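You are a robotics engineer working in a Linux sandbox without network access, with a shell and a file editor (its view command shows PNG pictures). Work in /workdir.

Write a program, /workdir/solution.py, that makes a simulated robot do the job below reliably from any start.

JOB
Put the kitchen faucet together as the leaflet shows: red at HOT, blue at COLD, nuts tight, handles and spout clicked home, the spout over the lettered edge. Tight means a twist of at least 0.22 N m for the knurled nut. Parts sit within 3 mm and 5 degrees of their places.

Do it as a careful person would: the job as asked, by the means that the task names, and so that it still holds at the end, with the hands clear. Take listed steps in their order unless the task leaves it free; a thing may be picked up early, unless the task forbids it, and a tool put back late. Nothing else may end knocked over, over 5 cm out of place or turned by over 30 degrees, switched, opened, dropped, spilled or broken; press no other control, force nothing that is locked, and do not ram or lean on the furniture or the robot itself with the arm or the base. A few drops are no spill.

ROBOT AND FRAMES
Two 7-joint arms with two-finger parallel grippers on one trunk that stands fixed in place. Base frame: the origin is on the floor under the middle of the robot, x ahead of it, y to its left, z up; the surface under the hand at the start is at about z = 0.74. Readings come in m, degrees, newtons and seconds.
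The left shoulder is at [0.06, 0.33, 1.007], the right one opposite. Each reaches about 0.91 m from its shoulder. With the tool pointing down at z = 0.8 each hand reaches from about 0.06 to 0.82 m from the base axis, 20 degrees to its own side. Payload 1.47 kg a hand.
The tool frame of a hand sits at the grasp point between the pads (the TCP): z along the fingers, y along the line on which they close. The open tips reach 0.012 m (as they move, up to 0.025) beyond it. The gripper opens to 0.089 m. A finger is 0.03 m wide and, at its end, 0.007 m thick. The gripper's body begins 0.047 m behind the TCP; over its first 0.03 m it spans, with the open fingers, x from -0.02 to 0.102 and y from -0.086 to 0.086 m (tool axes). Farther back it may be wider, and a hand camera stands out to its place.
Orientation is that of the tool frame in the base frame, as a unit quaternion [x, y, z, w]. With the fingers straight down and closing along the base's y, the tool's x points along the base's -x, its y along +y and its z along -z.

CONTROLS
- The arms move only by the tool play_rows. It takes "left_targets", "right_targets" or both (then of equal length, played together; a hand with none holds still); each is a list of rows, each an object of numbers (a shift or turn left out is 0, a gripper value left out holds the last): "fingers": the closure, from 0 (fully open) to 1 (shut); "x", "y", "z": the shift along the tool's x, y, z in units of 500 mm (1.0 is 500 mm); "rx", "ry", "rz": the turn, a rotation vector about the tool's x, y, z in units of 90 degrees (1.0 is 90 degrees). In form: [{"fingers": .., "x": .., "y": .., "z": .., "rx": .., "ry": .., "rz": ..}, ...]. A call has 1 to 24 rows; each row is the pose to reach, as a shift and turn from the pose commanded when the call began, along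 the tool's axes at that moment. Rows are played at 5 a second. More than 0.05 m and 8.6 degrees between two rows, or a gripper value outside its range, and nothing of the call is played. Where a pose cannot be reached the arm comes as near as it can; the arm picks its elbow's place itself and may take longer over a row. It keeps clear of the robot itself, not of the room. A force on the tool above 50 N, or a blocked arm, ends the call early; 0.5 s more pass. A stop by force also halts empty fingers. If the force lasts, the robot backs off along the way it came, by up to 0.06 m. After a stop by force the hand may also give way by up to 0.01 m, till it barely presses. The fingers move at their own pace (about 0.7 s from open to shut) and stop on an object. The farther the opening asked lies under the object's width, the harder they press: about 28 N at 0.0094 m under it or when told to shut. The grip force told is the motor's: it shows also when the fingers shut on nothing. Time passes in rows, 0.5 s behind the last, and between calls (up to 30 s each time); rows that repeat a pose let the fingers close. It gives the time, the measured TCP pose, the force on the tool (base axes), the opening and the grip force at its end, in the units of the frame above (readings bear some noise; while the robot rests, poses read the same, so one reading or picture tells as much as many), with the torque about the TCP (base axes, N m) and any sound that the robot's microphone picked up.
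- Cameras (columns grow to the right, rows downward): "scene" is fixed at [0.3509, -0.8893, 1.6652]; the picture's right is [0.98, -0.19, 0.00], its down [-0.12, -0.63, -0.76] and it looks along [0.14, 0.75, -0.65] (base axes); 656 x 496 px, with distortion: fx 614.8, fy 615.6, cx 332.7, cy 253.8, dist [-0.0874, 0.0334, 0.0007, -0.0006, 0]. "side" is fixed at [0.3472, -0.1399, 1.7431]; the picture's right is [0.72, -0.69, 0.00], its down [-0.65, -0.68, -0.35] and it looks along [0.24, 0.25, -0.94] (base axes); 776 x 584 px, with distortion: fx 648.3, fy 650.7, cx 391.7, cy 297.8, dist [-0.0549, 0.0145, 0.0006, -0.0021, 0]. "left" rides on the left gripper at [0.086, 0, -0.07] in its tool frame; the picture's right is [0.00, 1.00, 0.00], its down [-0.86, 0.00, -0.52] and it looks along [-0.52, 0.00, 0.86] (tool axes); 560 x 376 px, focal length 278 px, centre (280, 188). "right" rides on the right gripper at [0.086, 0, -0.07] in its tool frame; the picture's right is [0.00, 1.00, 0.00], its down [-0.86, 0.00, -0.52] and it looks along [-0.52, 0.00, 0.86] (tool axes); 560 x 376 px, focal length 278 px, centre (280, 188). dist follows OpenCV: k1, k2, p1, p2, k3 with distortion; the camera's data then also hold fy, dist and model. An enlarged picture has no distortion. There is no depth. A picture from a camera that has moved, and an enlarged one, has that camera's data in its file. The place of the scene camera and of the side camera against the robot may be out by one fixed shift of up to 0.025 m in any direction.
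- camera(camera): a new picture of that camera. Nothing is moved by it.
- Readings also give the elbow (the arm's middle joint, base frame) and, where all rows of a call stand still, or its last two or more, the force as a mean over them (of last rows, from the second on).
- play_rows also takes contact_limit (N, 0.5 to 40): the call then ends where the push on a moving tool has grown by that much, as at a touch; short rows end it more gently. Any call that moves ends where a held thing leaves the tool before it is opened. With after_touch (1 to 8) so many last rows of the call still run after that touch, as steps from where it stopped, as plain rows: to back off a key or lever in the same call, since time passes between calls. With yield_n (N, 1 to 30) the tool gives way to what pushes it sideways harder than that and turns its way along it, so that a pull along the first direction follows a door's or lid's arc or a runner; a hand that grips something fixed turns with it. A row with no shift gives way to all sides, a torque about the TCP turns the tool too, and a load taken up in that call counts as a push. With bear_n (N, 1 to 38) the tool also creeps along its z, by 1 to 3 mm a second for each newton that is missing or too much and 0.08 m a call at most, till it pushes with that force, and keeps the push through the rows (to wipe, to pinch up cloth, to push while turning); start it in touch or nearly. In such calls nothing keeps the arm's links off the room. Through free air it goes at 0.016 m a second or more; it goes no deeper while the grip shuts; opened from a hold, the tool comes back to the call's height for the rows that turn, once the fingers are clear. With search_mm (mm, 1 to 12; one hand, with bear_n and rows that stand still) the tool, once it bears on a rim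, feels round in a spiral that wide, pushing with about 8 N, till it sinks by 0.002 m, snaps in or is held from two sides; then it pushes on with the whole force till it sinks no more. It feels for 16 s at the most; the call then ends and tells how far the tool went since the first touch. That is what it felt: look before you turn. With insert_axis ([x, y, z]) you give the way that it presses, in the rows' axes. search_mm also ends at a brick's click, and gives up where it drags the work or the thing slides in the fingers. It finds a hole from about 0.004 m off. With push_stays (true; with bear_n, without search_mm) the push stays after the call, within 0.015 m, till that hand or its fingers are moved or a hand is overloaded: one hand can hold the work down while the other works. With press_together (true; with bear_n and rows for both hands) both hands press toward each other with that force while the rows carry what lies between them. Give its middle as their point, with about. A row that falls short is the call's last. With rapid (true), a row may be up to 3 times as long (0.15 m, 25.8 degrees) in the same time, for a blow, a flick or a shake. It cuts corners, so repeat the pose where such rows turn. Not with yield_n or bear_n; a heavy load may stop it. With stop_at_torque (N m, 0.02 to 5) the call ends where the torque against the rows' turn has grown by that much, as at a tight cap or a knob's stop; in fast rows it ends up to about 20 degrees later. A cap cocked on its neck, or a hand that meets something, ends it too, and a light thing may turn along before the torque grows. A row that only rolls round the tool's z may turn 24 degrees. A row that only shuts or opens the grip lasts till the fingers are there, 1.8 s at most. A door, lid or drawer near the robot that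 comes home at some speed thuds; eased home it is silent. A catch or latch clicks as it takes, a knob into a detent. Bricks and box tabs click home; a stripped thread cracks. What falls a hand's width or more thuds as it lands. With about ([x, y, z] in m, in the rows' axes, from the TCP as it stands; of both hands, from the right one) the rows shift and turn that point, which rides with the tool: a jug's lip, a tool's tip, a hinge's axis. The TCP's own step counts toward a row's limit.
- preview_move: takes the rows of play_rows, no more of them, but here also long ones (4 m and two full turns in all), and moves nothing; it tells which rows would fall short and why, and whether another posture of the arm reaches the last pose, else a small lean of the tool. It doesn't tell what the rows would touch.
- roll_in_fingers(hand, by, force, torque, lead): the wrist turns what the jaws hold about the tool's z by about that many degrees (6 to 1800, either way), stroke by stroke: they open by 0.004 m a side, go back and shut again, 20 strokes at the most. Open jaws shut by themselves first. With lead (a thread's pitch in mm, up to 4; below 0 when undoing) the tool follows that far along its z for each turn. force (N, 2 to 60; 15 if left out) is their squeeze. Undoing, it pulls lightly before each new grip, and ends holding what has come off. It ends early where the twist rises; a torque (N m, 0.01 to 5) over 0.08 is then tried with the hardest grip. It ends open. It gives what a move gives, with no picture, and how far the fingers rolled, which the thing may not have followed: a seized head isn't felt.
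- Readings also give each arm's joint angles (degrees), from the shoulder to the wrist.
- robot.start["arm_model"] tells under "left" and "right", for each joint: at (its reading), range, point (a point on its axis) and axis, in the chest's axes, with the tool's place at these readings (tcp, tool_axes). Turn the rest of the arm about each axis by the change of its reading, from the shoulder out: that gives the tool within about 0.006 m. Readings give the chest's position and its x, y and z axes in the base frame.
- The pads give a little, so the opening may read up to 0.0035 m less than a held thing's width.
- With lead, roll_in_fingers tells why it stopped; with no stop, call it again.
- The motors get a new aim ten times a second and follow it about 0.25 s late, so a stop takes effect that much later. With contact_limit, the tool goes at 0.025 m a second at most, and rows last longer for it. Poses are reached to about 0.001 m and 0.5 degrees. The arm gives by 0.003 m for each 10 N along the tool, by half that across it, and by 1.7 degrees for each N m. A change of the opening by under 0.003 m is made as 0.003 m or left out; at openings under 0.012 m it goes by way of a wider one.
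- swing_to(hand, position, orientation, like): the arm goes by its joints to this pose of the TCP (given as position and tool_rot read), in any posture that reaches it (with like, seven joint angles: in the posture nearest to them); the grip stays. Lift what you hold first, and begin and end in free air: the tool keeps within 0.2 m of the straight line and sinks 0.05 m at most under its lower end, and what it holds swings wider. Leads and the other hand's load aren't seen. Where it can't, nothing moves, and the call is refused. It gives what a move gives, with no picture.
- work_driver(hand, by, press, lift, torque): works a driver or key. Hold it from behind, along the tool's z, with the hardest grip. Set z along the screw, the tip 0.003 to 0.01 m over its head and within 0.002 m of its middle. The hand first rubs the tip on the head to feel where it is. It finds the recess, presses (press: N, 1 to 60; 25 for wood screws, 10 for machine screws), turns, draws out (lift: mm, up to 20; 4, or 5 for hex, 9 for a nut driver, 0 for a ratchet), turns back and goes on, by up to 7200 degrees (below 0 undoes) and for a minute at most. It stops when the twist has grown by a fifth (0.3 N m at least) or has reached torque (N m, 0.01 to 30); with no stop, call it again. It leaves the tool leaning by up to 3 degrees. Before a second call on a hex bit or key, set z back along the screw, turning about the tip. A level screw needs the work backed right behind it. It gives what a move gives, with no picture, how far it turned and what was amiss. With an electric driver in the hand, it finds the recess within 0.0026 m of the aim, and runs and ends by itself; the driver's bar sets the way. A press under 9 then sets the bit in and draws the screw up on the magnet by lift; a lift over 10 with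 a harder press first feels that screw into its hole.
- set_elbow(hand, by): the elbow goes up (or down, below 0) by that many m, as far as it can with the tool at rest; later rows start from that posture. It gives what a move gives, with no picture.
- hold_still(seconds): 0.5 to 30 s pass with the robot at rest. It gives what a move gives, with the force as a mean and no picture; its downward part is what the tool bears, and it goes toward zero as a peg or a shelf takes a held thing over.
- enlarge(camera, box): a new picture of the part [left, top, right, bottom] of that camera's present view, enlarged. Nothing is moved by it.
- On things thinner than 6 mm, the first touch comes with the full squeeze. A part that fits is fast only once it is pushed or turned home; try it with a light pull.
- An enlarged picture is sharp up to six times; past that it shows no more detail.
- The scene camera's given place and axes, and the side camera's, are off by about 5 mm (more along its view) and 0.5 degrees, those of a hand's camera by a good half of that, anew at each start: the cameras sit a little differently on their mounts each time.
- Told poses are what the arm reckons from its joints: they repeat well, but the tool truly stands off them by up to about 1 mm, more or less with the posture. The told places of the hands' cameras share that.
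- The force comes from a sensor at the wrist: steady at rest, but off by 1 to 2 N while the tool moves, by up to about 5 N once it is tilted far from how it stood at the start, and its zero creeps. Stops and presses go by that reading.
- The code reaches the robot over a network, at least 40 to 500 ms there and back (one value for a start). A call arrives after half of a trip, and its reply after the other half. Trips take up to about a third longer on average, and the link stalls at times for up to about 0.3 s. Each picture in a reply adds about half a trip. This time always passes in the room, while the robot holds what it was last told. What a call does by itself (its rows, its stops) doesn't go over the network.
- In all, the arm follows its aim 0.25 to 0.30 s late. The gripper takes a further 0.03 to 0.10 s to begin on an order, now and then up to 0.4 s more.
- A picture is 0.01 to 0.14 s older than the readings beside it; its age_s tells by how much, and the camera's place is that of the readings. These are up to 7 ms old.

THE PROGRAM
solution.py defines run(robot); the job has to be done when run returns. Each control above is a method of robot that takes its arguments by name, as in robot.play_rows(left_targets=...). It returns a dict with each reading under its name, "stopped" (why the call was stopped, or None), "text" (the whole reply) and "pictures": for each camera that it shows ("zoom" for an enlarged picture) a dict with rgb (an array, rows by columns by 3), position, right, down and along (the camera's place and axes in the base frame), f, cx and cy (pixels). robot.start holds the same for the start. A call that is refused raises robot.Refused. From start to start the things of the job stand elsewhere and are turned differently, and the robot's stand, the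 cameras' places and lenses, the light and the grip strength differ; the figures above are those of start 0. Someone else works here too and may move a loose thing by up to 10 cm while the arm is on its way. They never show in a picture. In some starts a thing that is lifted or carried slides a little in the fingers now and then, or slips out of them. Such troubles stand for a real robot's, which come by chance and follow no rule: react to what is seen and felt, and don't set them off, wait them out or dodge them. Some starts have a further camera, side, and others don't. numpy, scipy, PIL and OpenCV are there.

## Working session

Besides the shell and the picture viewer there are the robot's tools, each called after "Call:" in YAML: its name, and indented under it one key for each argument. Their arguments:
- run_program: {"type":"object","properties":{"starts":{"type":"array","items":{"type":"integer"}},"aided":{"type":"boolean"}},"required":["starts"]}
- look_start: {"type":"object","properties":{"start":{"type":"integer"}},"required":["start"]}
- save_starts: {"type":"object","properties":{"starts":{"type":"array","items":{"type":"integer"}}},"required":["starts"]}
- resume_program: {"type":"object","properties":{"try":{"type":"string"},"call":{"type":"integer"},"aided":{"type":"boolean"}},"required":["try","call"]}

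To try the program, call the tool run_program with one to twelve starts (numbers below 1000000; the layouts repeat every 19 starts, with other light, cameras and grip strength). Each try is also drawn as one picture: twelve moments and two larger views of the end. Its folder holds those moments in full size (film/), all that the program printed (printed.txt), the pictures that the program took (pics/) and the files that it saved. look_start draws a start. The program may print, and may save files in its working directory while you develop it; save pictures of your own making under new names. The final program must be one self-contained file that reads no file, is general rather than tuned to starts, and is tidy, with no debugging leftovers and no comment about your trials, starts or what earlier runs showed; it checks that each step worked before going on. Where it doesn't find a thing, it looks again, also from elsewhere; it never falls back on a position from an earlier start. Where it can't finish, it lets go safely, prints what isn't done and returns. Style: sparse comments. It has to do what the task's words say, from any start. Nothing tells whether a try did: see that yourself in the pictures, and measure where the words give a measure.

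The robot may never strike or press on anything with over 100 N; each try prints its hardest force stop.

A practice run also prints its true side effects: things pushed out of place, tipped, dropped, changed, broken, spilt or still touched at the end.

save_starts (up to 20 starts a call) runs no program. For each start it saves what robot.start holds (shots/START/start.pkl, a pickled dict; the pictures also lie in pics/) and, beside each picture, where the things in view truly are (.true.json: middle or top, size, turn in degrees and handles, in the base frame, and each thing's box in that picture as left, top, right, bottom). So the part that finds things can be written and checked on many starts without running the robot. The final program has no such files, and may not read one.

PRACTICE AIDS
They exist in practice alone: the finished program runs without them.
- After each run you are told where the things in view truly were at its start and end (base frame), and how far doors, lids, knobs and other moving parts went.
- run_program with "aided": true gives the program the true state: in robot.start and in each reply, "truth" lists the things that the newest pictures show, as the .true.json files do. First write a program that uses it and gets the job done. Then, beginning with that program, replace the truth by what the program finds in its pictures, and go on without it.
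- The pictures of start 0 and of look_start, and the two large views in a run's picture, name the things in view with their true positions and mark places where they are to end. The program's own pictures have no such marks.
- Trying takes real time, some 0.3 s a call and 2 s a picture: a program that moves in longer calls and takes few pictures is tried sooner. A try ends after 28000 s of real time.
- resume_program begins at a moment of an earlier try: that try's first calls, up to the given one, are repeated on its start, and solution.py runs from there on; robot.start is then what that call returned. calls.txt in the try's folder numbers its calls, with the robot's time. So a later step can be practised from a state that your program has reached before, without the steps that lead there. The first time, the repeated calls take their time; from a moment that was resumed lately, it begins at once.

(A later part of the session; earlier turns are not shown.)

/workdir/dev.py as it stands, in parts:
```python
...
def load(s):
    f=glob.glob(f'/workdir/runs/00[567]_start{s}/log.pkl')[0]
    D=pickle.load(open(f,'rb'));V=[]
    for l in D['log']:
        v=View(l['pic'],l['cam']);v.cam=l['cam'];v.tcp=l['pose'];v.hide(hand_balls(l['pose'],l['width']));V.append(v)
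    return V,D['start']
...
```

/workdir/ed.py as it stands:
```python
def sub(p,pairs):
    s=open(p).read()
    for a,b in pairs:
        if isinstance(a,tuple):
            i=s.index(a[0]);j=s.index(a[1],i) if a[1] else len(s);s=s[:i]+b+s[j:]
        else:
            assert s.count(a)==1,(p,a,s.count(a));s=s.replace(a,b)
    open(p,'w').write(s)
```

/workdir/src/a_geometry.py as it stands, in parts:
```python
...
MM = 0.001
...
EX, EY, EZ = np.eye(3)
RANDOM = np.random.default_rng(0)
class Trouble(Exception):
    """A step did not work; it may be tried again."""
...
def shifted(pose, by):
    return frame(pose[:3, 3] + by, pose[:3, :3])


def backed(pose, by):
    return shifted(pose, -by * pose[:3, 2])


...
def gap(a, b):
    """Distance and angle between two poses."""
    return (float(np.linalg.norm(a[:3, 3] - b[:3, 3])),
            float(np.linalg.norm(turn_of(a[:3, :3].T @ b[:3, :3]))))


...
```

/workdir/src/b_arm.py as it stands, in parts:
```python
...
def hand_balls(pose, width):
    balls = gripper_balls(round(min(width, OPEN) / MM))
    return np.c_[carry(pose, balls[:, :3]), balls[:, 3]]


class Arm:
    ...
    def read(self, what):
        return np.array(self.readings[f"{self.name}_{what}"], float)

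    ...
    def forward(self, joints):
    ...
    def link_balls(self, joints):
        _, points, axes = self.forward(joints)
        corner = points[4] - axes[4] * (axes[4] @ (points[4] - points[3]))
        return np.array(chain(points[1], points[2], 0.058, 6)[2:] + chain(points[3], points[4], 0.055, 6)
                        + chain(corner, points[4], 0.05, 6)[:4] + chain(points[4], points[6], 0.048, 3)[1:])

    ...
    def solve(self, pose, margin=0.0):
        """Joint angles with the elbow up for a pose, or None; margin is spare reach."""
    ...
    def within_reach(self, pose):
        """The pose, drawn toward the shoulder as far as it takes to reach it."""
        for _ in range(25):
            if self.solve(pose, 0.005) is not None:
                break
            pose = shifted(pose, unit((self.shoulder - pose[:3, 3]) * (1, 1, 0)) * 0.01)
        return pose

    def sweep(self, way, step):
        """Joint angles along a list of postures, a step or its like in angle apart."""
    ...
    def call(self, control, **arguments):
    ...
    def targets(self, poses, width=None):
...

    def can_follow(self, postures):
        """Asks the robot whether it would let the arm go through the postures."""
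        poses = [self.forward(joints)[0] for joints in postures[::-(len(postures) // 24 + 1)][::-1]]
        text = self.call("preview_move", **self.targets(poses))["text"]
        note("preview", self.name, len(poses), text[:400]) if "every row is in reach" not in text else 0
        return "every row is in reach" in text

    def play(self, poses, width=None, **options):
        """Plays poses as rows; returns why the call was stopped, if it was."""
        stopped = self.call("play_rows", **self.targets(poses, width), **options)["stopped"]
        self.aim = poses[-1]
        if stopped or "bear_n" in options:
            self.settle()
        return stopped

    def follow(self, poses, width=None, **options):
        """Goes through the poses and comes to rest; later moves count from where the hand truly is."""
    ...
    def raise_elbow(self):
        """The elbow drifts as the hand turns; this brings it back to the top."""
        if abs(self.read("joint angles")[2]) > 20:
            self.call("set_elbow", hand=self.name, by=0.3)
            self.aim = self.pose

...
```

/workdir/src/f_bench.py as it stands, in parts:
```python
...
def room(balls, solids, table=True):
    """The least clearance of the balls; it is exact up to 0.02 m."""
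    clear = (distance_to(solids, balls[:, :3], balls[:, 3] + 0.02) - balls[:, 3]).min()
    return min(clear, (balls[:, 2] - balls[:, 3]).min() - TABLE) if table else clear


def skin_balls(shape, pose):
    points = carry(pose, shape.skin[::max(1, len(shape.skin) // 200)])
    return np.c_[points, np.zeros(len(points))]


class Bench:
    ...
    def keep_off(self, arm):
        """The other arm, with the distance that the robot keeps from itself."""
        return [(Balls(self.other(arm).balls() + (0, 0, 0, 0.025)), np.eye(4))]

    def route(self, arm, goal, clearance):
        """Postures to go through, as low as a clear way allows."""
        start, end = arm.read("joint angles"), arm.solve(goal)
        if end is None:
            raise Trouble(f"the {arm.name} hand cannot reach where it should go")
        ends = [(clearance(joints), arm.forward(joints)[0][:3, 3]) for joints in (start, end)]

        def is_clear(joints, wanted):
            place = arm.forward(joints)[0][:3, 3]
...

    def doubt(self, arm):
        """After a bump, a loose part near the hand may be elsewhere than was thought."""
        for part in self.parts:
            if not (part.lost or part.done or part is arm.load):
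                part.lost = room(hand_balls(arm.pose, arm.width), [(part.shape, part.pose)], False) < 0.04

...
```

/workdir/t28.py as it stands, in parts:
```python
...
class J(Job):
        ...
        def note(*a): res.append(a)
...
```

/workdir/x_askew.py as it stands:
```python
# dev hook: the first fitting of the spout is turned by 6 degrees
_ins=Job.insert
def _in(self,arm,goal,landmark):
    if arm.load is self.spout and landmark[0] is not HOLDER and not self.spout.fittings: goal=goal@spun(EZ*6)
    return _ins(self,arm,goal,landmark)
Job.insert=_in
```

Call:
run_program:
  starts: [0,40,41,46,48,50,51,52]
  aided: true

```text
start 0: the program ran to its end; ended at 487 s after 390 calls; force stops 0; side effects: none; picture: runs/029_start0/film.png
truly, at the start (base frame, m): deck plate middle [0.537, 0.049, 0.748], turned -94.0 degrees; hot cartridge middle [0.535, 0.218, 0.768], turned -162.0 degrees; cold cartridge middle [0.782, 0.248, 0.768], turned -164.0 degrees; spout collar middle [0.415, 0.086, 0.752], turned 124.0 degrees; knurled nut middle [0.481, 0.282, 0.75], turned -178.0 degrees; red capped handle middle [0.448, -0.128, 0.757], turned -95.0 degrees; knurled nut middle [0.439, 0.205, 0.75], turned -66.0 degrees; blue capped handle middle [0.506, -0.202, 0.757], turned 180.0 degrees; faucet spout middle [0.579, -0.085, 0.779], turned 58.0 degrees
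truly, at the end (base frame, m): deck plate middle [0.519, 0.053, 0.748], turned -94.0 degrees; hot cartridge middle [0.535, 0.218, 0.768], turned -162.0 degrees; cold cartridge middle [0.782, 0.248, 0.768], turned -164.0 degrees; spout collar middle [0.415, 0.086, 0.752], turned 124.0 degrees; knurled nut middle [0.481, 0.282, 0.75], turned -178.0 degrees; red capped handle middle [0.448, -0.128, 0.757], turned -95.0 degrees; knurled nut middle [0.439, 0.205, 0.75], turned -66.0 degrees; blue capped handle middle [0.506, -0.202, 0.757], turned 180.0 degrees; faucet spout middle [0.658, -0.221, 0.836], turned -60.0 degrees; folded blue t-shirt middle [0.612, -0.45, 0.769], turned -89.0 degrees; folded blue t-shirt middle [0.607, -0.448, 0.749], turned -91.0 degrees
no clear way for the left hand
no clear way for the left hand
no clear way for the left hand
no clear way for the left hand
no clear way for the left hand
no clear way for the left hand
no clear way for the left hand
no clear way for the left hand
no clear way for the left hand
no clear way for the left hand
no clear way for the left hand
no clear way for the left hand
no clear way for the left hand
no clear way for the left hand
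no clear way for the left hand
the deck plate would not go on
not done: deck plate, hot cartridge, cold cartridge, hot nut, cold nut, hot handle, cold handle, collar, spout

start 40: the program ran to its end; ended at 615 s after 583 calls; force stops 0; side effects: none; picture: runs/029_start40/film.png
truly, at the start (base frame, m): deck plate middle [0.604, 0.086, 0.748], turned -80.0 degrees; hot cartridge middle [0.829, 0.255, 0.768], turned 27.0 degrees; cold cartridge middle [0.72, 0.287, 0.768], turned 122.0 degrees; spout collar middle [0.492, 0.095, 0.752], turned 83.0 degrees; knurled nut middle [0.533, 0.283, 0.75], turned -20.0 degrees; red capped handle middle [0.459, -0.068, 0.757], turned -141.0 degrees; knurled nut middle [0.484, 0.198, 0.75], turned -3.0 degrees; blue capped handle middle [0.52, -0.193, 0.757], turned -131.0 degrees; faucet spout middle [0.715, -0.198, 0.755], turned 176.0 degrees
truly, at the end (base frame, m): deck plate middle [0.7, 0.03, 0.798], turned -90.0 degrees; hot cartridge middle [0.829, 0.255, 0.768], turned 27.0 degrees; cold cartridge middle [0.72, 0.287, 0.768], turned 122.0 degrees; spout collar middle [0.492, 0.095, 0.752], turned 83.0 degrees; knurled nut middle [0.533, 0.283, 0.75], turned -20.0 degrees; red capped handle middle [0.459, -0.068, 0.757], turned -141.0 degrees; knurled nut middle [0.484, 0.198, 0.75], turned -3.0 degrees; blue capped handle middle [0.52, -0.193, 0.757], turned -131.0 degrees; faucet spout middle [0.708, -0.221, 0.836], turned -59.0 degrees; faucet leaflet middle [0.92, -0.003, 0.873], turned -88.0 degrees
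no clear way for the left hand
no clear way for the left hand
no clear way for the right hand
no clear way for the right hand
no clear way for the right hand
no clear way for the right hand
no clear way for the right hand
no clear way for the right hand
no clear way for the right hand
no clear way for the right hand
no clear way for the right hand
no clear way for the right hand
no clear way for the right hand
no clear way for the right hand
no clear way for the right hand
no clear way for the right hand
no clear way for the right hand
no clear way for the right hand
the hot cartridge would not go on
no clear way for the right hand
no clear way for the right hand
no clear way for the right hand
not done: hot cartridge, cold cartridge, hot nut, cold nut, hot handle, cold handle, collar, spout

start 41: the program ran to its end; ended at 398 s after 379 calls; force stops 0; side effects: none; picture: runs/029_start41/film.png
truly, at the start (base frame, m): deck plate middle [0.544, -0.071, 0.748], turned -79.0 degrees; hot cartridge middle [0.727, -0.069, 0.768], turned -24.0 degrees; cold cartridge middle [0.752, 0.054, 0.768], turned -63.0 degrees; spout collar middle [0.436, -0.186, 0.752], turned 142.0 degrees; knurled nut middle [0.432, 0.127, 0.75], turned 142.0 degrees; red capped handle middle [0.483, -0.27, 0.757], turned 135.0 degrees; knurled nut middle [0.446, 0.021, 0.75], turned 15.0 degrees; blue capped handle middle [0.572, -0.364, 0.757], turned 14.0 degrees; faucet spout middle [0.683, -0.342, 0.766], turned -89.0 degrees
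truly, at the end (base frame, m): deck plate middle [0.65, -0.12, 0.798], turned -90.0 degrees; hot cartridge middle [0.727, -0.069, 0.768], turned -24.0 degrees; cold cartridge middle [0.752, 0.054, 0.768], turned -63.0 degrees; spout collar middle [0.436, -0.186, 0.752], turned 142.0 degrees; knurled nut middle [0.432, 0.127, 0.75], turned 142.0 degrees; red capped handle middle [0.483, -0.27, 0.757], turned 135.0 degrees; knurled nut middle [0.446, 0.021, 0.75], turned 15.0 degrees; blue capped handle middle [0.572, -0.364, 0.757], turned 14.0 degrees; faucet spout middle [0.742, -0.371, 0.836], turned 59.0 degrees; faucet leaflet middle [0.914, -0.119, 0.873], turned -88.0 degrees; folded blue t-shirt middle [0.611, -0.6, 0.769], turned -89.0 degrees; folded blue t-shirt middle [0.607, -0.598, 0.749], turned -91.0 degrees
no clear way for the left hand
no clear way for the left hand
no clear way for the left hand
no clear way for the left hand
no clear way for the left hand
no clear way for the left hand
no clear way for the left hand
no clear way for the left hand
no clear way for the left hand
no clear way for the left hand
no clear way for the left hand
no clear way for the left hand
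no clear way for the left hand
no clear way for the left hand
no clear way for the left hand
no clear way for the left hand
the hot cartridge would not go on
no clear way for the left hand
no clear way for the left hand
no clear way for the left hand
not done: hot cartridge, cold cartridge, hot nut, cold nut, hot handle, cold handle, collar, spout

start 46: the program ran to its end; ended at 339 s after 343 calls; force stops 0; side effects: none; picture: runs/029_start46/film.png
truly, at the start (base frame, m): deck plate middle [0.537, -0.018, 0.748], turned -88.0 degrees; hot cartridge middle [0.798, 0.148, 0.768], turned 125.0 degrees; cold cartridge middle [0.75, 0.022, 0.768], turned 154.0 degrees; spout collar middle [0.425, -0.024, 0.752], turned -114.0 degrees; knurled nut middle [0.474, 0.182, 0.75], turned 23.0 degrees; red capped handle middle [0.435, -0.201, 0.757], turned 159.0 degrees; knurled nut middle [0.424, 0.063, 0.75], turned 23.0 degrees; blue capped handle middle [0.485, -0.299, 0.757], turned -86.0 degrees; faucet spout middle [0.639, -0.296, 0.755], turned -7.0 degrees
truly, at the end (base frame, m): deck plate middle [0.52, -0.012, 0.748], turned -88.0 degrees; hot cartridge middle [0.798, 0.148, 0.768], turned 125.0 degrees; cold cartridge middle [0.75, 0.022, 0.768], turned 154.0 degrees; spout collar middle [0.425, -0.024, 0.752], turned -114.0 degrees; knurled nut middle [0.474, 0.182, 0.75], turned 23.0 degrees; red capped handle middle [0.435, -0.201, 0.757], turned 159.0 degrees; knurled nut middle [0.424, 0.063, 0.75], turned 23.0 degrees; blue capped handle middle [0.485, -0.299, 0.757], turned -86.0 degrees; faucet spout middle [0.666, -0.33, 0.836], turned -44.0 degrees; folded blue t-shirt middle [0.611, -0.55, 0.769],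 turned -89.0 degrees; folded blue t-shirt middle [0.607, -0.548, 0.749], turned -91.0 degrees
no clear way for the right hand
no clear way for the right hand
no clear way for the right hand
no clear way for the right hand
no clear way for the right hand
no clear way for the right hand
no clear way for the right hand
no clear way for the right hand
no clear way for the right hand
no clear way for the right hand
no clear way for the right hand
no clear way for the right hand
no clear way for the right hand
no clear way for the right hand
no clear way for the right hand
the deck plate would not go on
not done: deck plate, hot cartridge, cold cartridge, hot nut, cold nut, hot handle, cold handle, collar, spout

start 48: the program ran to its end; ended at 506 s after 379 calls; force stops 0; side effects: none; picture: runs/029_start48/film.png
truly, at the start (base frame, m): deck plate middle [0.581, 0.118, 0.748], turned -82.0 degrees; hot cartridge middle [0.689, 0.26, 0.768], turned -108.0 degrees; cold cartridge middle [0.779, 0.057, 0.768], turned 50.0 degrees; spout collar middle [0.488, 0.044, 0.752], turned -43.0 degrees; knurled nut middle [0.475, 0.238, 0.75], turned 64.0 degrees; red capped handle middle [0.476, -0.155, 0.757], turned 133.0 degrees; knurled nut middle [0.475, 0.12, 0.75], turned -115.0 degrees; blue capped handle middle [0.573, -0.133, 0.757], turned -162.0 degrees; faucet spout middle [0.608, -0.049, 0.763], turned 39.0 degrees
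truly, at the end (base frame, m): deck plate middle [0.573, 0.122, 0.748], turned -82.0 degrees; hot cartridge middle [0.689, 0.26, 0.768], turned -108.0 degrees; cold cartridge middle [0.779, 0.057, 0.768], turned 50.0 degrees; spout collar middle [0.488, 0.044, 0.752], turned -43.0 degrees; knurled nut middle [0.475, 0.238, 0.75], turned 64.0 degrees; red capped handle middle [0.476, -0.155, 0.757], turned 133.0 degrees; knurled nut middle [0.475, 0.12, 0.75], turned -115.0 degrees; blue capped handle middle [0.573, -0.133, 0.757], turned -162.0 degrees; faucet spout middle [0.721, -0.186, 0.835], turned -34.0 degrees
no clear way for the left hand
no clear way for the left hand
no clear way for the left hand
no clear way for the left hand
no clear way for the left hand
no clear way for the left hand
no clear way for the left hand
no clear way for the left hand
no clear way for the left hand
no clear way for the left hand
no clear way for the left hand
no clear way for the left hand
no clear way for the left hand
no clear way for the left hand
no clear way for the left hand
the deck plate would not go on
not done: deck plate, hot cartridge, cold cartridge, hot nut, cold nut, hot handle, cold handle, collar, spout

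start 50: the program ran to its end; ended at 549 s after 421 calls; force stops 0; side effects: none; picture: runs/029_start50/film.png
truly, at the start (base frame, m): deck plate middle [0.543, -0.152, 0.748], turned 92.0 degrees; hot cartridge middle [0.721, -0.089, 0.768], turned 133.0 degrees; cold cartridge middle [0.709, 0.147, 0.768], turned -147.0 degrees; spout collar middle [0.457, -0.099, 0.752], turned 112.0 degrees; knurled nut middle [0.512, 0.065, 0.75], turned 93.0 degrees; red capped handle middle [0.444, -0.274, 0.757], turned -27.0 degrees; knurled nut middle [0.433, 0.045, 0.75], turned 126.0 degrees; blue capped handle middle [0.478, -0.373, 0.757], turned -127.0 degrees; faucet spout middle [0.706, -0.279, 0.777], turned 152.0 degrees
truly, at the end (base frame, m): deck plate middle [0.517, -0.148, 0.748], turned 93.0 degrees; hot cartridge middle [0.721, -0.089, 0.768], turned 133.0 degrees; cold cartridge middle [0.709, 0.147, 0.768], turned -147.0 degrees; spout collar middle [0.457, -0.099, 0.752], turned 112.0 degrees; knurled nut middle [0.512, 0.065, 0.75], turned 93.0 degrees; red capped handle middle [0.444, -0.274, 0.757], turned -27.0 degrees; knurled nut middle [0.433, 0.045, 0.75], turned 126.0 degrees; blue capped handle middle [0.478, -0.373, 0.757], turned -127.0 degrees; faucet spout middle [0.658, -0.371, 0.836], turned -59.0 degrees; folded blue t-shirt middle [0.611, -0.6, 0.769], turned -89.0 degrees; folded blue t-shirt middle [0.607, -0.598, 0.749], turned -91.0 degrees
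no clear way for the right hand
no clear way for the right hand
no clear way for the right hand
no clear way for the right hand
no clear way for the right hand
no clear way for the right hand
no clear way for the right hand
no clear way for the right hand
no clear way for the right hand
no clear way for the right hand
no clear way for the right hand
no clear way for the right hand
no clear way for the right hand
no clear way for the right hand
no clear way for the right hand
no clear way for the right hand
the deck plate would not go on
not done: deck plate, hot cartridge, cold cartridge, hot nut, cold nut, hot handle, cold handle, collar, spout

start 51: the program ran to its end; ended at 336 s after 389 calls; force stops 0; side effects: none; picture: runs/029_start51/film.png
truly, at the start (base frame, m): deck plate middle [0.574, -0.003, 0.748], turned -94.0 degrees; hot cartridge middle [0.808, 0.29, 0.768], turned -33.0 degrees; cold cartridge middle [0.776, 0.219, 0.768], turned -70.0 degrees; spout collar middle [0.627, -0.212, 0.752], turned -23.0 degrees; knurled nut middle [0.585, 0.185, 0.75], turned 116.0 degrees; red capped handle middle [0.487, -0.127, 0.757], turned 179.0 degrees; knurled nut middle [0.479, 0.14, 0.75], turned 88.0 degrees; blue capped handle middle [0.522, -0.209, 0.757], turned 116.0 degrees; faucet spout middle [0.719, -0.121, 0.777], turned 129.0 degrees; folded blue t-shirt middle [0.661, -0.45, 0.769], turned -89.0 degrees
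truly, at the end (base frame, m): deck plate middle [0.574, -0.003, 0.748], turned -94.0 degrees; hot cartridge middle [0.808, 0.29, 0.768], turned -33.0 degrees; cold cartridge middle [0.776, 0.219, 0.768], turned -70.0 degrees; spout collar middle [0.626, -0.212, 0.752], turned -22.0 degrees; knurled nut middle [0.585, 0.185, 0.75], turned 116.0 degrees; red capped handle middle [0.487, -0.127, 0.757], turned 179.0 degrees; knurled nut middle [0.479, 0.14, 0.75], turned 88.0 degrees; blue capped handle middle [0.522, -0.209, 0.757], turned 116.0 degrees; faucet spout middle [0.75, -0.243, 0.837], turned 0.0 degrees; folded blue t-shirt middle [0.661, -0.45, 0.769], turned -89.0 degrees; folded blue t-shirt middle [0.657, -0.448, 0.749], turned -91.0 degrees
no clear way for the right hand
no clear way for the right hand
no clear way for the right hand
no clear way for the right hand
no clear way for the right hand
no clear way for the right hand
no clear way for the right hand
no clear way for the right hand
no clear way for the right hand
no clear way for the right hand
no clear way for the right hand
no clear way for the right hand
no clear way for the right hand
no clear way for the right hand
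no clear way for the right hand
no clear way for the right hand
the deck plate would not go on
no clear way for the right hand
no clear way for the right hand
no clear way for the right hand
not done: deck plate, hot cartridge, cold cartridge, hot nut, cold nut, hot handle, cold handle, collar, spout

start 52: the program ran to its end; ended at 1038 s after 639 calls; force stops 0; side effects: none; picture: runs/029_start52/film.png
truly, at the start (base frame, m): deck plate middle [0.539, -0.138, 0.748], turned -84.0 degrees; hot cartridge middle [0.736, 0.114, 0.768], turned 84.0 degrees; cold cartridge middle [0.697, 0.01, 0.768], turned -30.0 degrees; spout collar middle [0.588, -0.357, 0.752], turned 128.0 degrees; knurled nut middle [0.494, 0.077, 0.75], turned -33.0 degrees; red capped handle middle [0.443, -0.288, 0.757], turned -107.0 degrees; knurled nut middle [0.453, -0.001, 0.75], turned 132.0 degrees; blue capped handle middle [0.488, -0.404, 0.757], turned 80.0 degrees; faucet spout middle [0.767, -0.351, 0.765], turned 178.0 degrees
truly, at the end (base frame, m): deck plate middle [0.65, -0.17, 0.798], turned -90.0 degrees; hot cartridge middle [0.65, -0.068, 0.83], turned 87.0 degrees; cold cartridge middle [0.649, -0.272, 0.83], turned -32.0 degrees; spout collar middle [0.588, -0.357, 0.752], turned 128.0 degrees; knurled nut middle [0.65, -0.068, 0.827], turned -33.0 degrees; red capped handle middle [0.443, -0.288, 0.757], turned -107.0 degrees; knurled nut middle [0.65, -0.272, 0.827], turned 132.0 degrees; blue capped handle middle [0.488, -0.404, 0.757], turned 80.0 degrees; faucet spout middle [0.658, -0.421, 0.836], turned -60.0 degrees; folded blue t-shirt middle [0.611, -0.65, 0.769], turned -89.0 degrees
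no clear way for the right hand
no clear way for the right hand
no clear way for the right hand
no clear way for the right hand
no clear way for the right hand
no clear way for the right hand
no clear way for the right hand
no clear way for the right hand
no clear way for the right hand
no clear way for the right hand
no clear way for the right hand
no clear way for the right hand
no clear way for the right hand
no clear way for the right hand
no clear way for the right hand
no clear way for the right hand
the hot handle would not go on
not done: hot handle, cold handle, collar, spout
```

```bash
cd /workdir; grep -h "preview" runs/029_start*/notes.txt | cut -c1-420 | sed 's/[0-9]\+/N/g' | sort | uniq -c | sort -rn | head -20; grep -v "register\|  push\|rolled" runs/029_start0/notes.txt | cut -c1-420 | head -60
```

```text
    228    preview right N right hand would fall short: row N (row N: joint N at its end (N is at the shoulder); short by N.N m and N.N degrees; another posture of the arm reaches the last pose)
    209    preview right N right hand would fall short: row N, N (row N: the arm would meet the robot's body; short by N.N m and N.N degrees; another posture of the arm reaches the last pose)
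    150    preview left N left hand would fall short: row N (row N: joint N at its end (N is at the shoulder); short by N.N m and N.N degrees; another posture of the arm reaches the last pose)
    114    preview left N left hand would fall short: row N, N, N (row N: the arm would meet the robot's body; short by N.N m and N.N degrees; another posture of the arm reaches the last pose)
     91    preview right N right hand would fall short: row N, N (row N: joint N at its end (N is at the shoulder); short by N.N m and N.N degrees; another posture of the arm reaches the last pose)
     67    preview left N left hand would fall short: row N, N, N, N, N, N, N, N, N, N (row N: joint N at its end (N is at the shoulder); short by N.N m and N.N degrees; another posture of the arm reaches the last pose)
     57    preview right N right hand would fall short: row N, N, N (row N: the arm would meet the robot's body; short by N.N m and N.N degrees; another posture of the arm reaches the last pose)
     54    preview left N left hand would fall short: row N, N, N, N, N, N, N, N, N, N, N (row N: joint N at its end (N is at the shoulder); short by N.N m and N.N degrees; another posture of the arm reaches the last pose)
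     49    preview right N right hand would fall short: row N, N, N, N, N (row N: joint N at its end (N is at the shoulder); short by N.N m and N.N degrees; another posture of the arm reaches the last pose)
     46    preview right N right hand would fall short: row N, N, N (row N: joint N at its end (N is at the shoulder); short by N.N m and N.N degrees; another posture of the arm reaches the last pose)
     45    preview left N left hand would fall short: row N, N (row N: joint N at its end (N is at the shoulder); short by N.N m and N.N degrees; another posture of the arm reaches the last pose)
     40    preview left N left hand would fall short: row N, N, N, N, N, N, N, N, N (row N: joint N at its end (N is at the shoulder); short by N.N m and N.N degrees; another posture of the arm reaches the last pose)
     38    preview left N left hand would fall short: row N, N (row N: the arm would meet the robot's body; short by N.N m and N.N degrees; another posture of the arm reaches the last pose)
     33    preview left N left hand would fall short: row N, N, N, N, N, N, N, N, N, N, N, N (row N: joint N at its end (N is at the shoulder); short by N.N m and N.N degrees; another posture of the arm reaches the last pose)
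     31    preview right N right hand would fall short: row N, N, N, N, N, N, N, N (row N: joint N at its end (N is at the shoulder); short by N.N m and N.N degrees; another posture of the arm reaches the last pose)
     30    preview left N left hand would fall short: row N, N, N (row N: joint N at its end (N is at the shoulder); short by N.N m and N.N degrees; another posture of the arm reaches the last pose)
     28    preview right N right hand would fall short: row N, N, N, N, N, N (row N: joint N at its end (N is at the shoulder); short by N.N m and N.N degrees; another posture of the arm reaches the last pose)
     22    preview right N right hand would fall short: row N, N, N, N, N, N, N (row N: joint N at its end (N is at the shoulder); short by N.N m and N.N degrees; another posture of the arm reaches the last pose)
     20    preview right N right hand would fall short: row N (row N: the arm is stretched; short by N.N m and N.N degrees; another posture of the arm reaches the last pose)
     20    preview left N left hand would fall short: row N, N, N, N, N, N, N, N (row N: joint N at its end (N is at the shoulder); short by N.N m and N.N degrees; another posture of the arm reaches the last pose)
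   travel left 21 [  -1.5   15.9    9.8   91.8   -1.9   75.6 -163.3] [   6.83   15.48    0.     92.08    0.8    75.34 -165.23] 0.889
   travel left 12 [  12.4   17.    20.8   88.5   -3.    82.9 -156.1] [  29.82   16.21    0.     88.27    2.79   83.03 -160.24] 0.293
   travel left 18 [  7.3  19.2   7.6  87.4  10.2  72.7 -88.6] [ 13.61  19.2    0.    87.05  12.51  73.35 -89.85] 0.653
   travel left 15 [ 14.   15.8  -1.8 101.4  10.2  42.4 -24.2] [ 12.3   15.79   0.   101.61   9.95  42.   -24.16] 0.610
   travel left 15 [ 26.   20.5 -19.4  99.5  -8.1  48.7  51.5] [  9.23  19.62   0.    99.06 -17.25  50.25  57.35] 0.698
   travel left 16 [ 27.4  15.4 -26.3  95.5   6.9  70.6 109.2] [  4.23  14.06   0.    95.49  -0.    70.44 113.75] 1.236
   travel left 30 [ -8.6 -41.6 -15.2 137.1  -9.9  83.8 -79. ] [-30.24 -39.99   0.   137.57  -0.01  82.41 -90.24] 0.539
   travel right 22 [   2.4   18.6   14.2   88.6   -3.7   75.9 -162.1] [  14.21   18.48    0.     87.92    0.8    76.49 -165.15] 0.770
   travel right 12 [  18.6   26.2   23.7   76.2   -6.6   87.1 -154. ] [  35.99   24.58    0.     76.31    2.8    86.61 -159.8 ] 0.871
   travel right 18 [ 12.4  25.9   9.4  77.7   7.8  75.7 -86.4] [ 19.24  25.44   0.    78.03  12.34  75.97 -88.79] 0.500
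   travel right 15 [ 18.5  19.4  -1.5  96.7  10.8  43.3 -24.5] [ 17.21  19.42   0.    96.55   9.66  43.41 -23.76] 0.818
   travel right 15 [ 32.   21.7 -20.3  97.8  -7.3  49.6  50.9] [ 14.51  20.51   0.    97.81 -17.15  50.58  57.13] 0.861
   travel right 16 [ 34.6  15.  -26.7  96.1   6.9  70.4 109.3] [ 11.07  13.81   0.    95.85  -0.    70.34 113.75] 0.477
   take spout right 0.040 [0. 0. 0.] 58.487 30.000 [ 0.7  -0.2   0.74]
   travel right 28 [ 52.8  23.2  -3.5 128.1 -80.7  56.8 155.4] [ 49.73  23.45   0.   127.77 -80.97  58.47 155.37] 1.075
  confirm#0 spout s=0.23 d=[ 0.72 -0.31  0.  ] r=[ 0.   -0.    0.06] yaw -126.5 tilt 88.2 | true-fit [-0.09  1.03  0.38] yaw 58.0 tilt 88
   gripped 0.018 0.018 28.2 [-0.1 -0.2  0.2]
   travel right 61 [ 15.6  30.3   5.8  93.8 -40.6  50.2 -89.2] [ 20.2   30.12   0.    94.01 -37.14  48.83 -91.2 ] 0.606
   travel left 32 [ 53.8 -14.8  22.7 121.7 -41.5  55.6 -98.8] [ 79.8  -13.25   0.   120.68 -47.59  60.06 -95.  ] 0.623
   preview left 21 left hand would fall short: row 12, 13, 14, 15, 16, 17, 18, 19, 20, 21 (row 12: joint 7 at its end (1 is at the shoulder); short by 0.005 m and 120.0 degrees; another posture of the arm reaches the last pose)
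   preview left 23 left hand would fall short: row 15, 16, 17, 18, 19, 20, 21, 22, 23 (row 15: joint 7 at its end (1 is at the shoulder); short by 0.013 m and 106.0 degrees; another posture of the arm reaches the last pose)
   preview left 23 left hand would fall short: row 14, 15, 16, 17, 18, 19, 20, 21, 22, 23 (row 14: joint 1, 7 at its end (1 is at the shoulder); short by 0.01 m and 100.0 degrees; another posture of the arm reaches the last pose)
   preview left 23 left hand would fall short: row 13, 14, 15, 16, 17, 18, 19, 20, 21, 22, 23 (row 13: joint 7 at its end (1 is at the shoulder); short by 0.008 m and 116.0 degrees; another posture of the arm reaches the last pose)
   preview left 21 left hand would fall short: row 13, 14, 15, 16, 17, 18, 19, 20, 21 (row 13: joint 7 at its end (1 is at the shoulder); short by 0.004 m and 99.0 degrees; another posture of the arm reaches the last pose)
   preview left 24 left hand would fall short: row 14 (row 14: the arm is stretched; short by 0.041 m and 331.0 degrees; another posture of the arm reaches the last pose)
   preview left 22 left hand would fall short: row 14, 15, 16, 17, 18, 19, 20, 21, 22 (row 14: joint 7 at its end (1 is at the shoulder); short by 0.005 m and 115.0 degrees; another posture of the arm reaches the last pose)
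   preview left 21 left hand would fall short: row 13, 14, 15, 16, 17, 18, 19, 20, 21 (row 13: joint 2, 7 at its end (1 is at the shoulder); short by 0.008 m and 117.0 degrees; another posture of the arm reaches the last pose)
   vantage no clear way for the left hand
   preview left 24 left hand would fall short: row 12, 13, 14, 15, 16, 17 (row 12: joint 7 at its end (1 is at the shoulder); short by 0.004 m and 97.0 degrees; another posture of the arm reaches the last pose)
   preview left 21 left hand would fall short: row 11, 12, 13, 14, 15 (row 11: joint 7 at its end (1 is at the shoulder); short by 0.005 m and 90.0 degrees; another posture of the arm reaches the last pose)
   preview left 24 left hand would fall short: row 18, 19, 20, 21, 22 (row 18: joint 7 at its end (1 is at the shoulder); short by 0.002 m and 91.0 degrees; another posture of the arm reaches the last pose)
   preview left 23 left hand would fall short: row 12 (row 12: the arm is stretched; short by 0.025 m and 277.0 degrees; another posture of the arm reaches the last pose)
   preview left 24 left hand would fall short: row 13, 14, 15, 16, 17, 18, 19, 20 (row 13: joint 7 at its end (1 is at the shoulder); short by 0.003 m and 103.0 degrees; another posture of the arm reaches the last pose)
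   preview left 21 left hand would fall short: row 15, 16, 17, 18, 19 (row 15: joint 7 at its end (1 is at the shoulder); short by 0.007 m and 91.0 degrees; another posture of the arm reaches the last pose)
   preview left 21 left hand would fall short: row 12, 13, 14, 15, 16, 17 (row 12: joint 7 at its end (1 is at the shoulder); short by 0.005 m and 97.0 degrees; another posture of the arm reaches the last pose)
   preview left 20 left hand would fall short: row 10, 11, 12, 13, 14 (row 10: joint 1, 7 at its end (1 is at the shoulder); short by 0.005 m and 63.0 degrees; another posture of the arm reaches the last pose)
   vantage no clear way for the left hand
   preview left 23 left hand would fall short: row 14, 15, 16, 17, 18, 19, 20, 21, 22, 23 (row 14: joint 7 at its end (1 is at the shoulder); short by 0.012 m and 112.0 degrees; another posture of the arm reaches the last pose)
   preview left 21 left hand would fall short: row 14, 15, 16, 17, 18, 19, 20, 21 (row 14: joint 1, 2, 7 at its end (1 is at the shoulder); short by 0.01 m and 80.0 degrees; another posture of the arm reaches the last pose)
   preview left 22 left hand would fall short: row 14, 15, 16, 17, 18, 19, 20, 21, 22 (row 14: joint 7 at its end (1 is at the shoulder); short by 0.009 m and 112.0 degrees; another posture of the arm reaches the last pose)
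   preview left 22 left hand would fall short: row 13, 14, 15, 16, 17, 18, 19, 20, 21, 22 (row 13: joint 7 at its end (1 is at the shoulder); short by 0.006 m and 123.0 degrees; another posture of the arm reaches the last pose)
   preview left 23 left hand would fall short: row 14, 15, 16, 17, 18, 19, 20, 21, 22, 23 (row 14: joint 7 at its end (1 is at the shoulder); short by 0.006 m and 105.0 degrees; another posture of the arm reaches the last pose)
   preview left 22 left hand would fall short: row 13, 14, 15, 16, 17, 18, 19, 20, 21, 22 (row 13: joint 7 at its end (1 is at the shoulder); short by 0.008 m and 103.0 degrees; another posture of the arm reaches the last pose)
   preview left 23 left hand would fall short: row 13, 14, 15, 16, 17, 18, 19, 20, 21, 22, 23 (row 13: joint 7 at its end (1 is at the shoulder); short by 0.008 m and 108.0 degrees; another posture of the arm reaches the last pose)
   preview left 22 left hand would fall short: row 13, 14, 15, 16, 17, 18, 19, 20, 21, 22 (row 13: the arm is stretched; short by 0.03 m and 295.0 degrees; another posture of the arm reaches the last pose)
   vantage no clear way for the left hand
   preview left 20 left hand would fall short: row 12, 13, 14, 15, 16, 17 (row 12: joint 7 at its end (1 is at the shoulder); short by 0.002 m and 81.0 degrees; another posture of the arm reaches the last pose)
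   preview left 20 left hand would fall short: row 12, 13, 14, 15, 16, 17 (row 12: joint 7 at its end (1 is at the shoulder); short by 0.002 m and 81.0 degrees; another posture of the arm reaches the last pose)
   preview left 21 left hand would fall short: row 12, 13, 14, 15, 16, 17, 18 (row 12: joint 7 at its end (1 is at the shoulder); short by 0.003 m and 93.0 degrees; another posture of the arm reaches the last pose)
   preview left 21 left hand would fall short: row 12, 13, 14, 15, 16, 17, 18 (row 12: joint 7 at its end (1 is at the shoulder); short by 0.003 m and 87.0 degrees; another posture of the arm reaches the last pose)
   preview left 22 left hand would fall short: row 12, 13, 14, 15, 16, 17, 18 (row 12: joint 7 at its end (1 is at the shoulder); short by 0.003 m and 100.0 degrees; another posture of the arm reaches the last pose)
   preview left 23 left hand would fall short: row 13, 14, 15, 16, 17, 18, 19 (row 13: joint 7 at its end (1 is at the shoulder); short by 0.003 m and 94.0 degrees; another posture of the arm reaches the last pose)
   preview left 23 left hand would fall short: row 13, 14, 15, 16, 17, 18, 19 (row 13: joint 7 at its end (1 is at the shoulder); short by 0.004 m and 102.0 degrees; another posture of the arm reaches the last pose)
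   preview left 24 left hand would fall short: row 17, 18, 19, 20, 21, 22 (row 17: joint 7 at its end (1 is at the shoulder); short by 0.003 m and 92.0 degrees; another posture of the arm reaches the last pose)
   vantage no clear way for the left hand
   no vantage left 35 4
  hold#1 spout s=0.37 d=[-1.71  1.29 -1.12] r=[ 0.31 -0.18  0.21] yaw 30.1 tilt 0.4 | true-fit [1.52 1.03 0.28] yaw -60.0 tilt 0
    [right play_rows t=242 p=[ 691.3 -187.1  879.8]] stopped in row 2 (right hand): touch | 
   lowered 23.720 [-0.01 -0.08 -0.08]
    [right play_rows t=247 p=[ 692.2 -187.   856. ]] stopped in row 3 (right hand): it sank and bears again, or is held from two sides | 
```

```bash
cd /workdir && python - <<'E'
from ed import sub
sub('src/b_arm.py',[
(("    def can_follow(self","    def play(self"),'''    def can_follow(self, poses):
        """Asks the robot whether it would let the hand go through the poses."""
        text = self.call("preview_move", **self.targets(poses))["text"]
        note("preview", self.name, len(poses), text[:400]) if "every row is in reach" not in text else 0
        return "every row is in reach" in text

''')])
sub('src/f_bench.py',[
(("    def route(self, arm, goal, clearance):","    def doubt(self"),'''    def routes(self, arm, goal, clearance):
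        """Clear ways to the goal as lists of postures, the low and roomy ones first."""
        start, end = arm.read("joint angles"), arm.solve(goal)
        if end is None:
            raise Trouble(f"the {arm.name} hand cannot reach where it should go")
        ends = [(clearance(joints), arm.forward(joints)[0][:3, 3]) for joints in (start, end)]

        def is_clear(joints, wanted):
            place = arm.forward(joints)[0][:3, 3]
            return clearance(joints) > min(wanted, *(at - 0.003 + 0.15 * np.linalg.norm(place - there)
                                                     for at, there in ends))

        def ways():
            for wanted, rise in product((0.035, 0.014), (None, 0, 0.04, 0.09, 0.15)):
                height = 0 if rise is None else max(arm.aim[2, 3], goal[2, 3]) + rise
                yield wanted, [arm.solve(arm.within_reach(shifted(pose, (height - pose[2, 3]) * EZ)))
                               for pose in (arm.aim, goal) if height - pose[2, 3] > 0.005]
            for _ in range(80):
                above = [arm.solve(arm.within_reach(shifted(backed(pose, RANDOM.uniform(0, 0.08)),
                                                            RANDOM.uniform((-0.1, -0.08, 0), (0.04, 0.08, 0.15)))))
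                         for pose in (arm.aim, goal)]
                if all(joints is not None for joints in above):
                    middle = np.mean(above, axis=0) + RANDOM.normal(size=7) * (15, 15, 0, 15, 15, 15, 0)
                    yield 0.014, [above[0], middle, above[1]]

        for wanted, way in ways():
            if all(joints is not None for joints in way) and all(
                    is_clear(joints, wanted) for joints in arm.sweep([start, *way, end], 0.018)):
                yield [start, *way, end]

    def legs(self, arm, way, clearance):
        """The poses of a way, closer together at its ends and near things, cut into calls."""
        postures, index, poses = arm.sweep(way, 0.0025), 0, []
        while index < len(postures):
            pace = min(4 + min(index, len(postures) - index) / 4, 1 + 160 * clearance(postures[index]))
            index += int(np.clip(pace, 3, 12 if arm.load else 14))
            poses.append(arm.forward(postures[min(index, len(postures)) - 1])[0])
        return [poses[first:first + 21] for first in range(0, len(poses), 21)]

    def travel(self, arm, goal, width=None):
        """Goes through free air; the jaws go to the width on the way, if one is given."""
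        obstacles, widest = self.obstacles(arm.load) + self.keep_off(arm), max(arm.width, width or 0)

        def clearance(joints):
            pose = arm.forward(joints)[0]
            balls = [hand_balls(pose, widest), arm.link_balls(joints)]
            if arm.load:
                balls.append(skin_balls(arm.load.shape, pose @ arm.held))
            return room(np.vstack(balls), obstacles)

        arm.raise_elbow()
        ways = self.routes(arm, goal, clearance)
        for _ in range(16):
            way = next(ways, None)
            if way is None:
                break
            for leg in self.legs(arm, way, clearance):
                if not arm.can_follow(leg):
                    break
                if arm.follow(leg, width):
                    self.doubt(arm)
                    raise Trouble(f"the {arm.name} hand was stopped on its way")
                if gap(arm.pose, leg[-1])[0] > 0.008 or gap(arm.pose, leg[-1])[1] > 3:
                    note("short", arm.name, arm.readings["text"][-300:], gap(arm.pose, leg[-1]))
                    raise Trouble(f"the {arm.name} hand fell short")
                arm.raise_elbow()
                ways = self.routes(arm, goal, clearance)
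            else:
                note("travel", arm.name, len(way), arm.read("joint angles"), arm.solve(goal), gap(arm.pose, goal)[0] / MM, self.readings["clock"])
                return
        raise Trouble(f"no clear way for the {arm.name} hand")

''')])
E
./build.sh x_askew.py
```

```text
(no output)
```

Call:
run_program:
  starts: [0,40,41,48,50,51]
  aided: true

```text
start 0: the program ran to its end; ended at 1803 s after 866 calls; force stops 0; side effects: none; picture: runs/030_start0/film.png
truly, at the start (base frame, m): deck plate middle [0.537, 0.049, 0.748], turned -94.0 degrees; hot cartridge middle [0.535, 0.218, 0.768], turned -162.0 degrees; cold cartridge middle [0.782, 0.248, 0.768], turned -164.0 degrees; spout collar middle [0.415, 0.086, 0.752], turned 124.0 degrees; knurled nut middle [0.481, 0.282, 0.75], turned -178.0 degrees; red capped handle middle [0.448, -0.128, 0.757], turned -95.0 degrees; knurled nut middle [0.439, 0.205, 0.75], turned -66.0 degrees; blue capped handle middle [0.506, -0.202, 0.757], turned 180.0 degrees; faucet spout middle [0.579, -0.085, 0.779], turned 58.0 degrees
truly, at the end (base frame, m): deck plate middle [0.65, 0.03, 0.798], turned -90.0 degrees; hot cartridge middle [0.65, 0.132, 0.83], turned -167.0 degrees; cold cartridge middle [0.65, -0.072, 0.83], turned -159.0 degrees; spout collar middle [0.65, 0.03, 0.818], turned 130.0 degrees; knurled nut middle [0.65, -0.072, 0.827], turned 178.0 degrees; red capped handle middle [0.65, 0.132, 0.857], turned -89.0 degrees; knurled nut middle [0.65, 0.132, 0.827], turned -63.0 degrees; blue capped handle middle [0.65, -0.072, 0.857], turned 179.0 degrees; faucet spout middle [0.604, 0.03, 0.9], turned -90.0 degrees; folded blue t-shirt middle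 [0.612, -0.45, 0.769], turned -89.0 degrees; folded blue t-shirt middle [0.607, -0.448, 0.749], turned -91.0 degrees
the faucet is together

start 40: the program ran to its end; ended at 1668 s after 886 calls; force stops 0; side effects: none; picture: runs/030_start40/film.png
truly, at the start (base frame, m): deck plate middle [0.604, 0.086, 0.748], turned -80.0 degrees; hot cartridge middle [0.829, 0.255, 0.768], turned 27.0 degrees; cold cartridge middle [0.72, 0.287, 0.768], turned 122.0 degrees; spout collar middle [0.492, 0.095, 0.752], turned 83.0 degrees; knurled nut middle [0.533, 0.283, 0.75], turned -20.0 degrees; red capped handle middle [0.459, -0.068, 0.757], turned -141.0 degrees; knurled nut middle [0.484, 0.198, 0.75], turned -3.0 degrees; blue capped handle middle [0.52, -0.193, 0.757], turned -131.0 degrees; faucet spout middle [0.715, -0.198, 0.755], turned 176.0 degrees
truly, at the end (base frame, m): deck plate middle [0.7, 0.029, 0.798], turned -90.0 degrees; hot cartridge middle [0.7, 0.132, 0.83], turned 19.0 degrees; cold cartridge middle [0.7, -0.072, 0.83], turned 113.0 degrees; spout collar middle [0.7, 0.029, 0.818], turned 76.0 degrees; knurled nut middle [0.7, -0.072, 0.827], turned -30.0 degrees; red capped handle middle [0.7, 0.132, 0.857], turned -180.0 degrees; knurled nut middle [0.7, 0.132, 0.827], turned -1.0 degrees; blue capped handle middle [0.7, -0.072, 0.857], turned -90.0 degrees; faucet spout middle [0.655, 0.03, 0.9], turned -90.0 degrees; folded blue t-shirt middle [0.661, -0.45, 0.769], turned -89.0 degrees
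the spout could not be reached
the faucet is together

start 41: the program ran to its end; ended at 1486 s after 821 calls; force stops 0; side effects: none; picture: runs/030_start41/film.png
truly, at the start (base frame, m): deck plate middle [0.544, -0.071, 0.748], turned -79.0 degrees; hot cartridge middle [0.727, -0.069, 0.768], turned -24.0 degrees; cold cartridge middle [0.752, 0.054, 0.768], turned -63.0 degrees; spout collar middle [0.436, -0.186, 0.752], turned 142.0 degrees; knurled nut middle [0.432, 0.127, 0.75], turned 142.0 degrees; red capped handle middle [0.483, -0.27, 0.757], turned 135.0 degrees; knurled nut middle [0.446, 0.021, 0.75], turned 15.0 degrees; blue capped handle middle [0.572, -0.364, 0.757], turned 14.0 degrees; faucet spout middle [0.683, -0.342, 0.766], turned -89.0 degrees
truly, at the end (base frame, m): deck plate middle [0.65, -0.12, 0.798], turned -90.0 degrees; hot cartridge middle [0.65, -0.019, 0.83], turned -26.0 degrees; cold cartridge middle [0.65, -0.222, 0.83], turned -72.0 degrees; spout collar middle [0.65, -0.12, 0.818], turned 138.0 degrees; knurled nut middle [0.65, -0.018, 0.827], turned 133.0 degrees; red capped handle middle [0.65, -0.019, 0.857], turned 179.0 degrees; knurled nut middle [0.65, -0.222, 0.827], turned 8.0 degrees; blue capped handle middle [0.65, -0.222, 0.857], turned 0.0 degrees; faucet spout middle [0.604, -0.12, 0.9], turned -90.0 degrees; folded blue t-shirt middle [0.611, -0.6, 0.769], turned -89.0 degrees; folded blue t-shirt middle [0.607, -0.598, 0.749], turned -91.0 degrees
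the hot handle is not where it was
the faucet is together

start 48: the program ran to its end; ended at 1700 s after 776 calls; force stops 0; side effects: none; picture: runs/030_start48/film.png
truly, at the start (base frame, m): deck plate middle [0.581, 0.118, 0.748], turned -82.0 degrees; hot cartridge middle [0.689, 0.26, 0.768], turned -108.0 degrees; cold cartridge middle [0.779, 0.057, 0.768], turned 50.0 degrees; spout collar middle [0.488, 0.044, 0.752], turned -43.0 degrees; knurled nut middle [0.475, 0.238, 0.75], turned 64.0 degrees; red capped handle middle [0.476, -0.155, 0.757], turned 133.0 degrees; knurled nut middle [0.475, 0.12, 0.75], turned -115.0 degrees; blue capped handle middle [0.573, -0.133, 0.757], turned -162.0 degrees; faucet spout middle [0.608, -0.049, 0.763], turned 39.0 degrees
truly, at the end (base frame, m): deck plate middle [0.7, 0.079, 0.798], turned -90.0 degrees; hot cartridge middle [0.7, 0.182, 0.83], turned -107.0 degrees; cold cartridge middle [0.7, -0.022, 0.83], turned 56.0 degrees; spout collar middle [0.7, 0.08, 0.818], turned -36.0 degrees; knurled nut middle [0.7, 0.182, 0.827], turned 67.0 degrees; red capped handle middle [0.7, 0.182, 0.857], turned 90.0 degrees; knurled nut middle [0.7, -0.022, 0.827], turned -125.0 degrees; blue capped handle middle [0.7, -0.022, 0.857], turned 180.0 degrees; faucet spout middle [0.655, 0.079, 0.9], turned -89.0 degrees
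the faucet is together

start 50: the program ran to its end; ended at 1702 s after 806 calls; force stops 0; side effects: none; picture: runs/030_start50/film.png
truly, at the start (base frame, m): deck plate middle [0.543, -0.152, 0.748], turned 92.0 degrees; hot cartridge middle [0.721, -0.089, 0.768], turned 133.0 degrees; cold cartridge middle [0.709, 0.147, 0.768], turned -147.0 degrees; spout collar middle [0.457, -0.099, 0.752], turned 112.0 degrees; knurled nut middle [0.512, 0.065, 0.75], turned 93.0 degrees; red capped handle middle [0.444, -0.274, 0.757], turned -27.0 degrees; knurled nut middle [0.433, 0.045, 0.75], turned 126.0 degrees; blue capped handle middle [0.478, -0.373, 0.757], turned -127.0 degrees; faucet spout middle [0.706, -0.279, 0.777], turned 152.0 degrees
truly, at the end (base frame, m): deck plate middle [0.65, -0.12, 0.798], turned 89.0 degrees; hot cartridge middle [0.65, -0.019, 0.83], turned 134.0 degrees; cold cartridge middle [0.65, -0.222, 0.83], turned -146.0 degrees; spout collar middle [0.651, -0.119, 0.818], turned 113.0 degrees; knurled nut middle [0.65, -0.222, 0.827], turned 91.0 degrees; red capped handle middle [0.65, -0.019, 0.857], turned -1.0 degrees; knurled nut middle [0.65, -0.018, 0.827], turned 120.0 degrees; blue capped handle middle [0.65, -0.222, 0.857], turned -90.0 degrees; faucet spout middle [0.604, -0.12, 0.9], turned -90.0 degrees; folded blue t-shirt middle [0.611, -0.6, 0.769], turned -89.0 degrees; folded blue t-shirt middle [0.607, -0.598, 0.749], turned -91.0 degrees
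the faucet is together

start 51: the program ran to its end; ended at 1551 s after 833 calls; force stops 0; side effects: none; picture: runs/030_start51/film.png
truly, at the start (base frame, m): deck plate middle [0.574, -0.003, 0.748], turned -94.0 degrees; hot cartridge middle [0.808, 0.29, 0.768], turned -33.0 degrees; cold cartridge middle [0.776, 0.219, 0.768], turned -70.0 degrees; spout collar middle [0.627, -0.212, 0.752], turned -23.0 degrees; knurled nut middle [0.585, 0.185, 0.75], turned 116.0 degrees; red capped handle middle [0.487, -0.127, 0.757], turned 179.0 degrees; knurled nut middle [0.479, 0.14, 0.75], turned 88.0 degrees; blue capped handle middle [0.522, -0.209, 0.757], turned 116.0 degrees; faucet spout middle [0.719, -0.121, 0.777], turned 129.0 degrees; folded blue t-shirt middle [0.661, -0.45, 0.769], turned -89.0 degrees
truly, at the end (base frame, m): deck plate middle [0.7, 0.03, 0.798], turned -90.0 degrees; hot cartridge middle [0.7, 0.132, 0.83], turned -38.0 degrees; cold cartridge middle [0.7, -0.072, 0.83], turned -62.0 degrees; spout collar middle [0.7, 0.03, 0.818], turned -28.0 degrees; knurled nut middle [0.7, 0.132, 0.827], turned 118.0 degrees; red capped handle middle [0.7, 0.132, 0.857], turned -180.0 degrees; knurled nut middle [0.7, -0.072, 0.827], turned 85.0 degrees; blue capped handle middle [0.7, -0.072, 0.857], turned 89.0 degrees; faucet spout middle [0.655, 0.03, 0.9], turned -90.0 degrees; folded blue t-shirt middle [0.661, -0.45, 0.769], turned -89.0 degrees
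the deck plate slipped out of the fingers
the faucet is together
```

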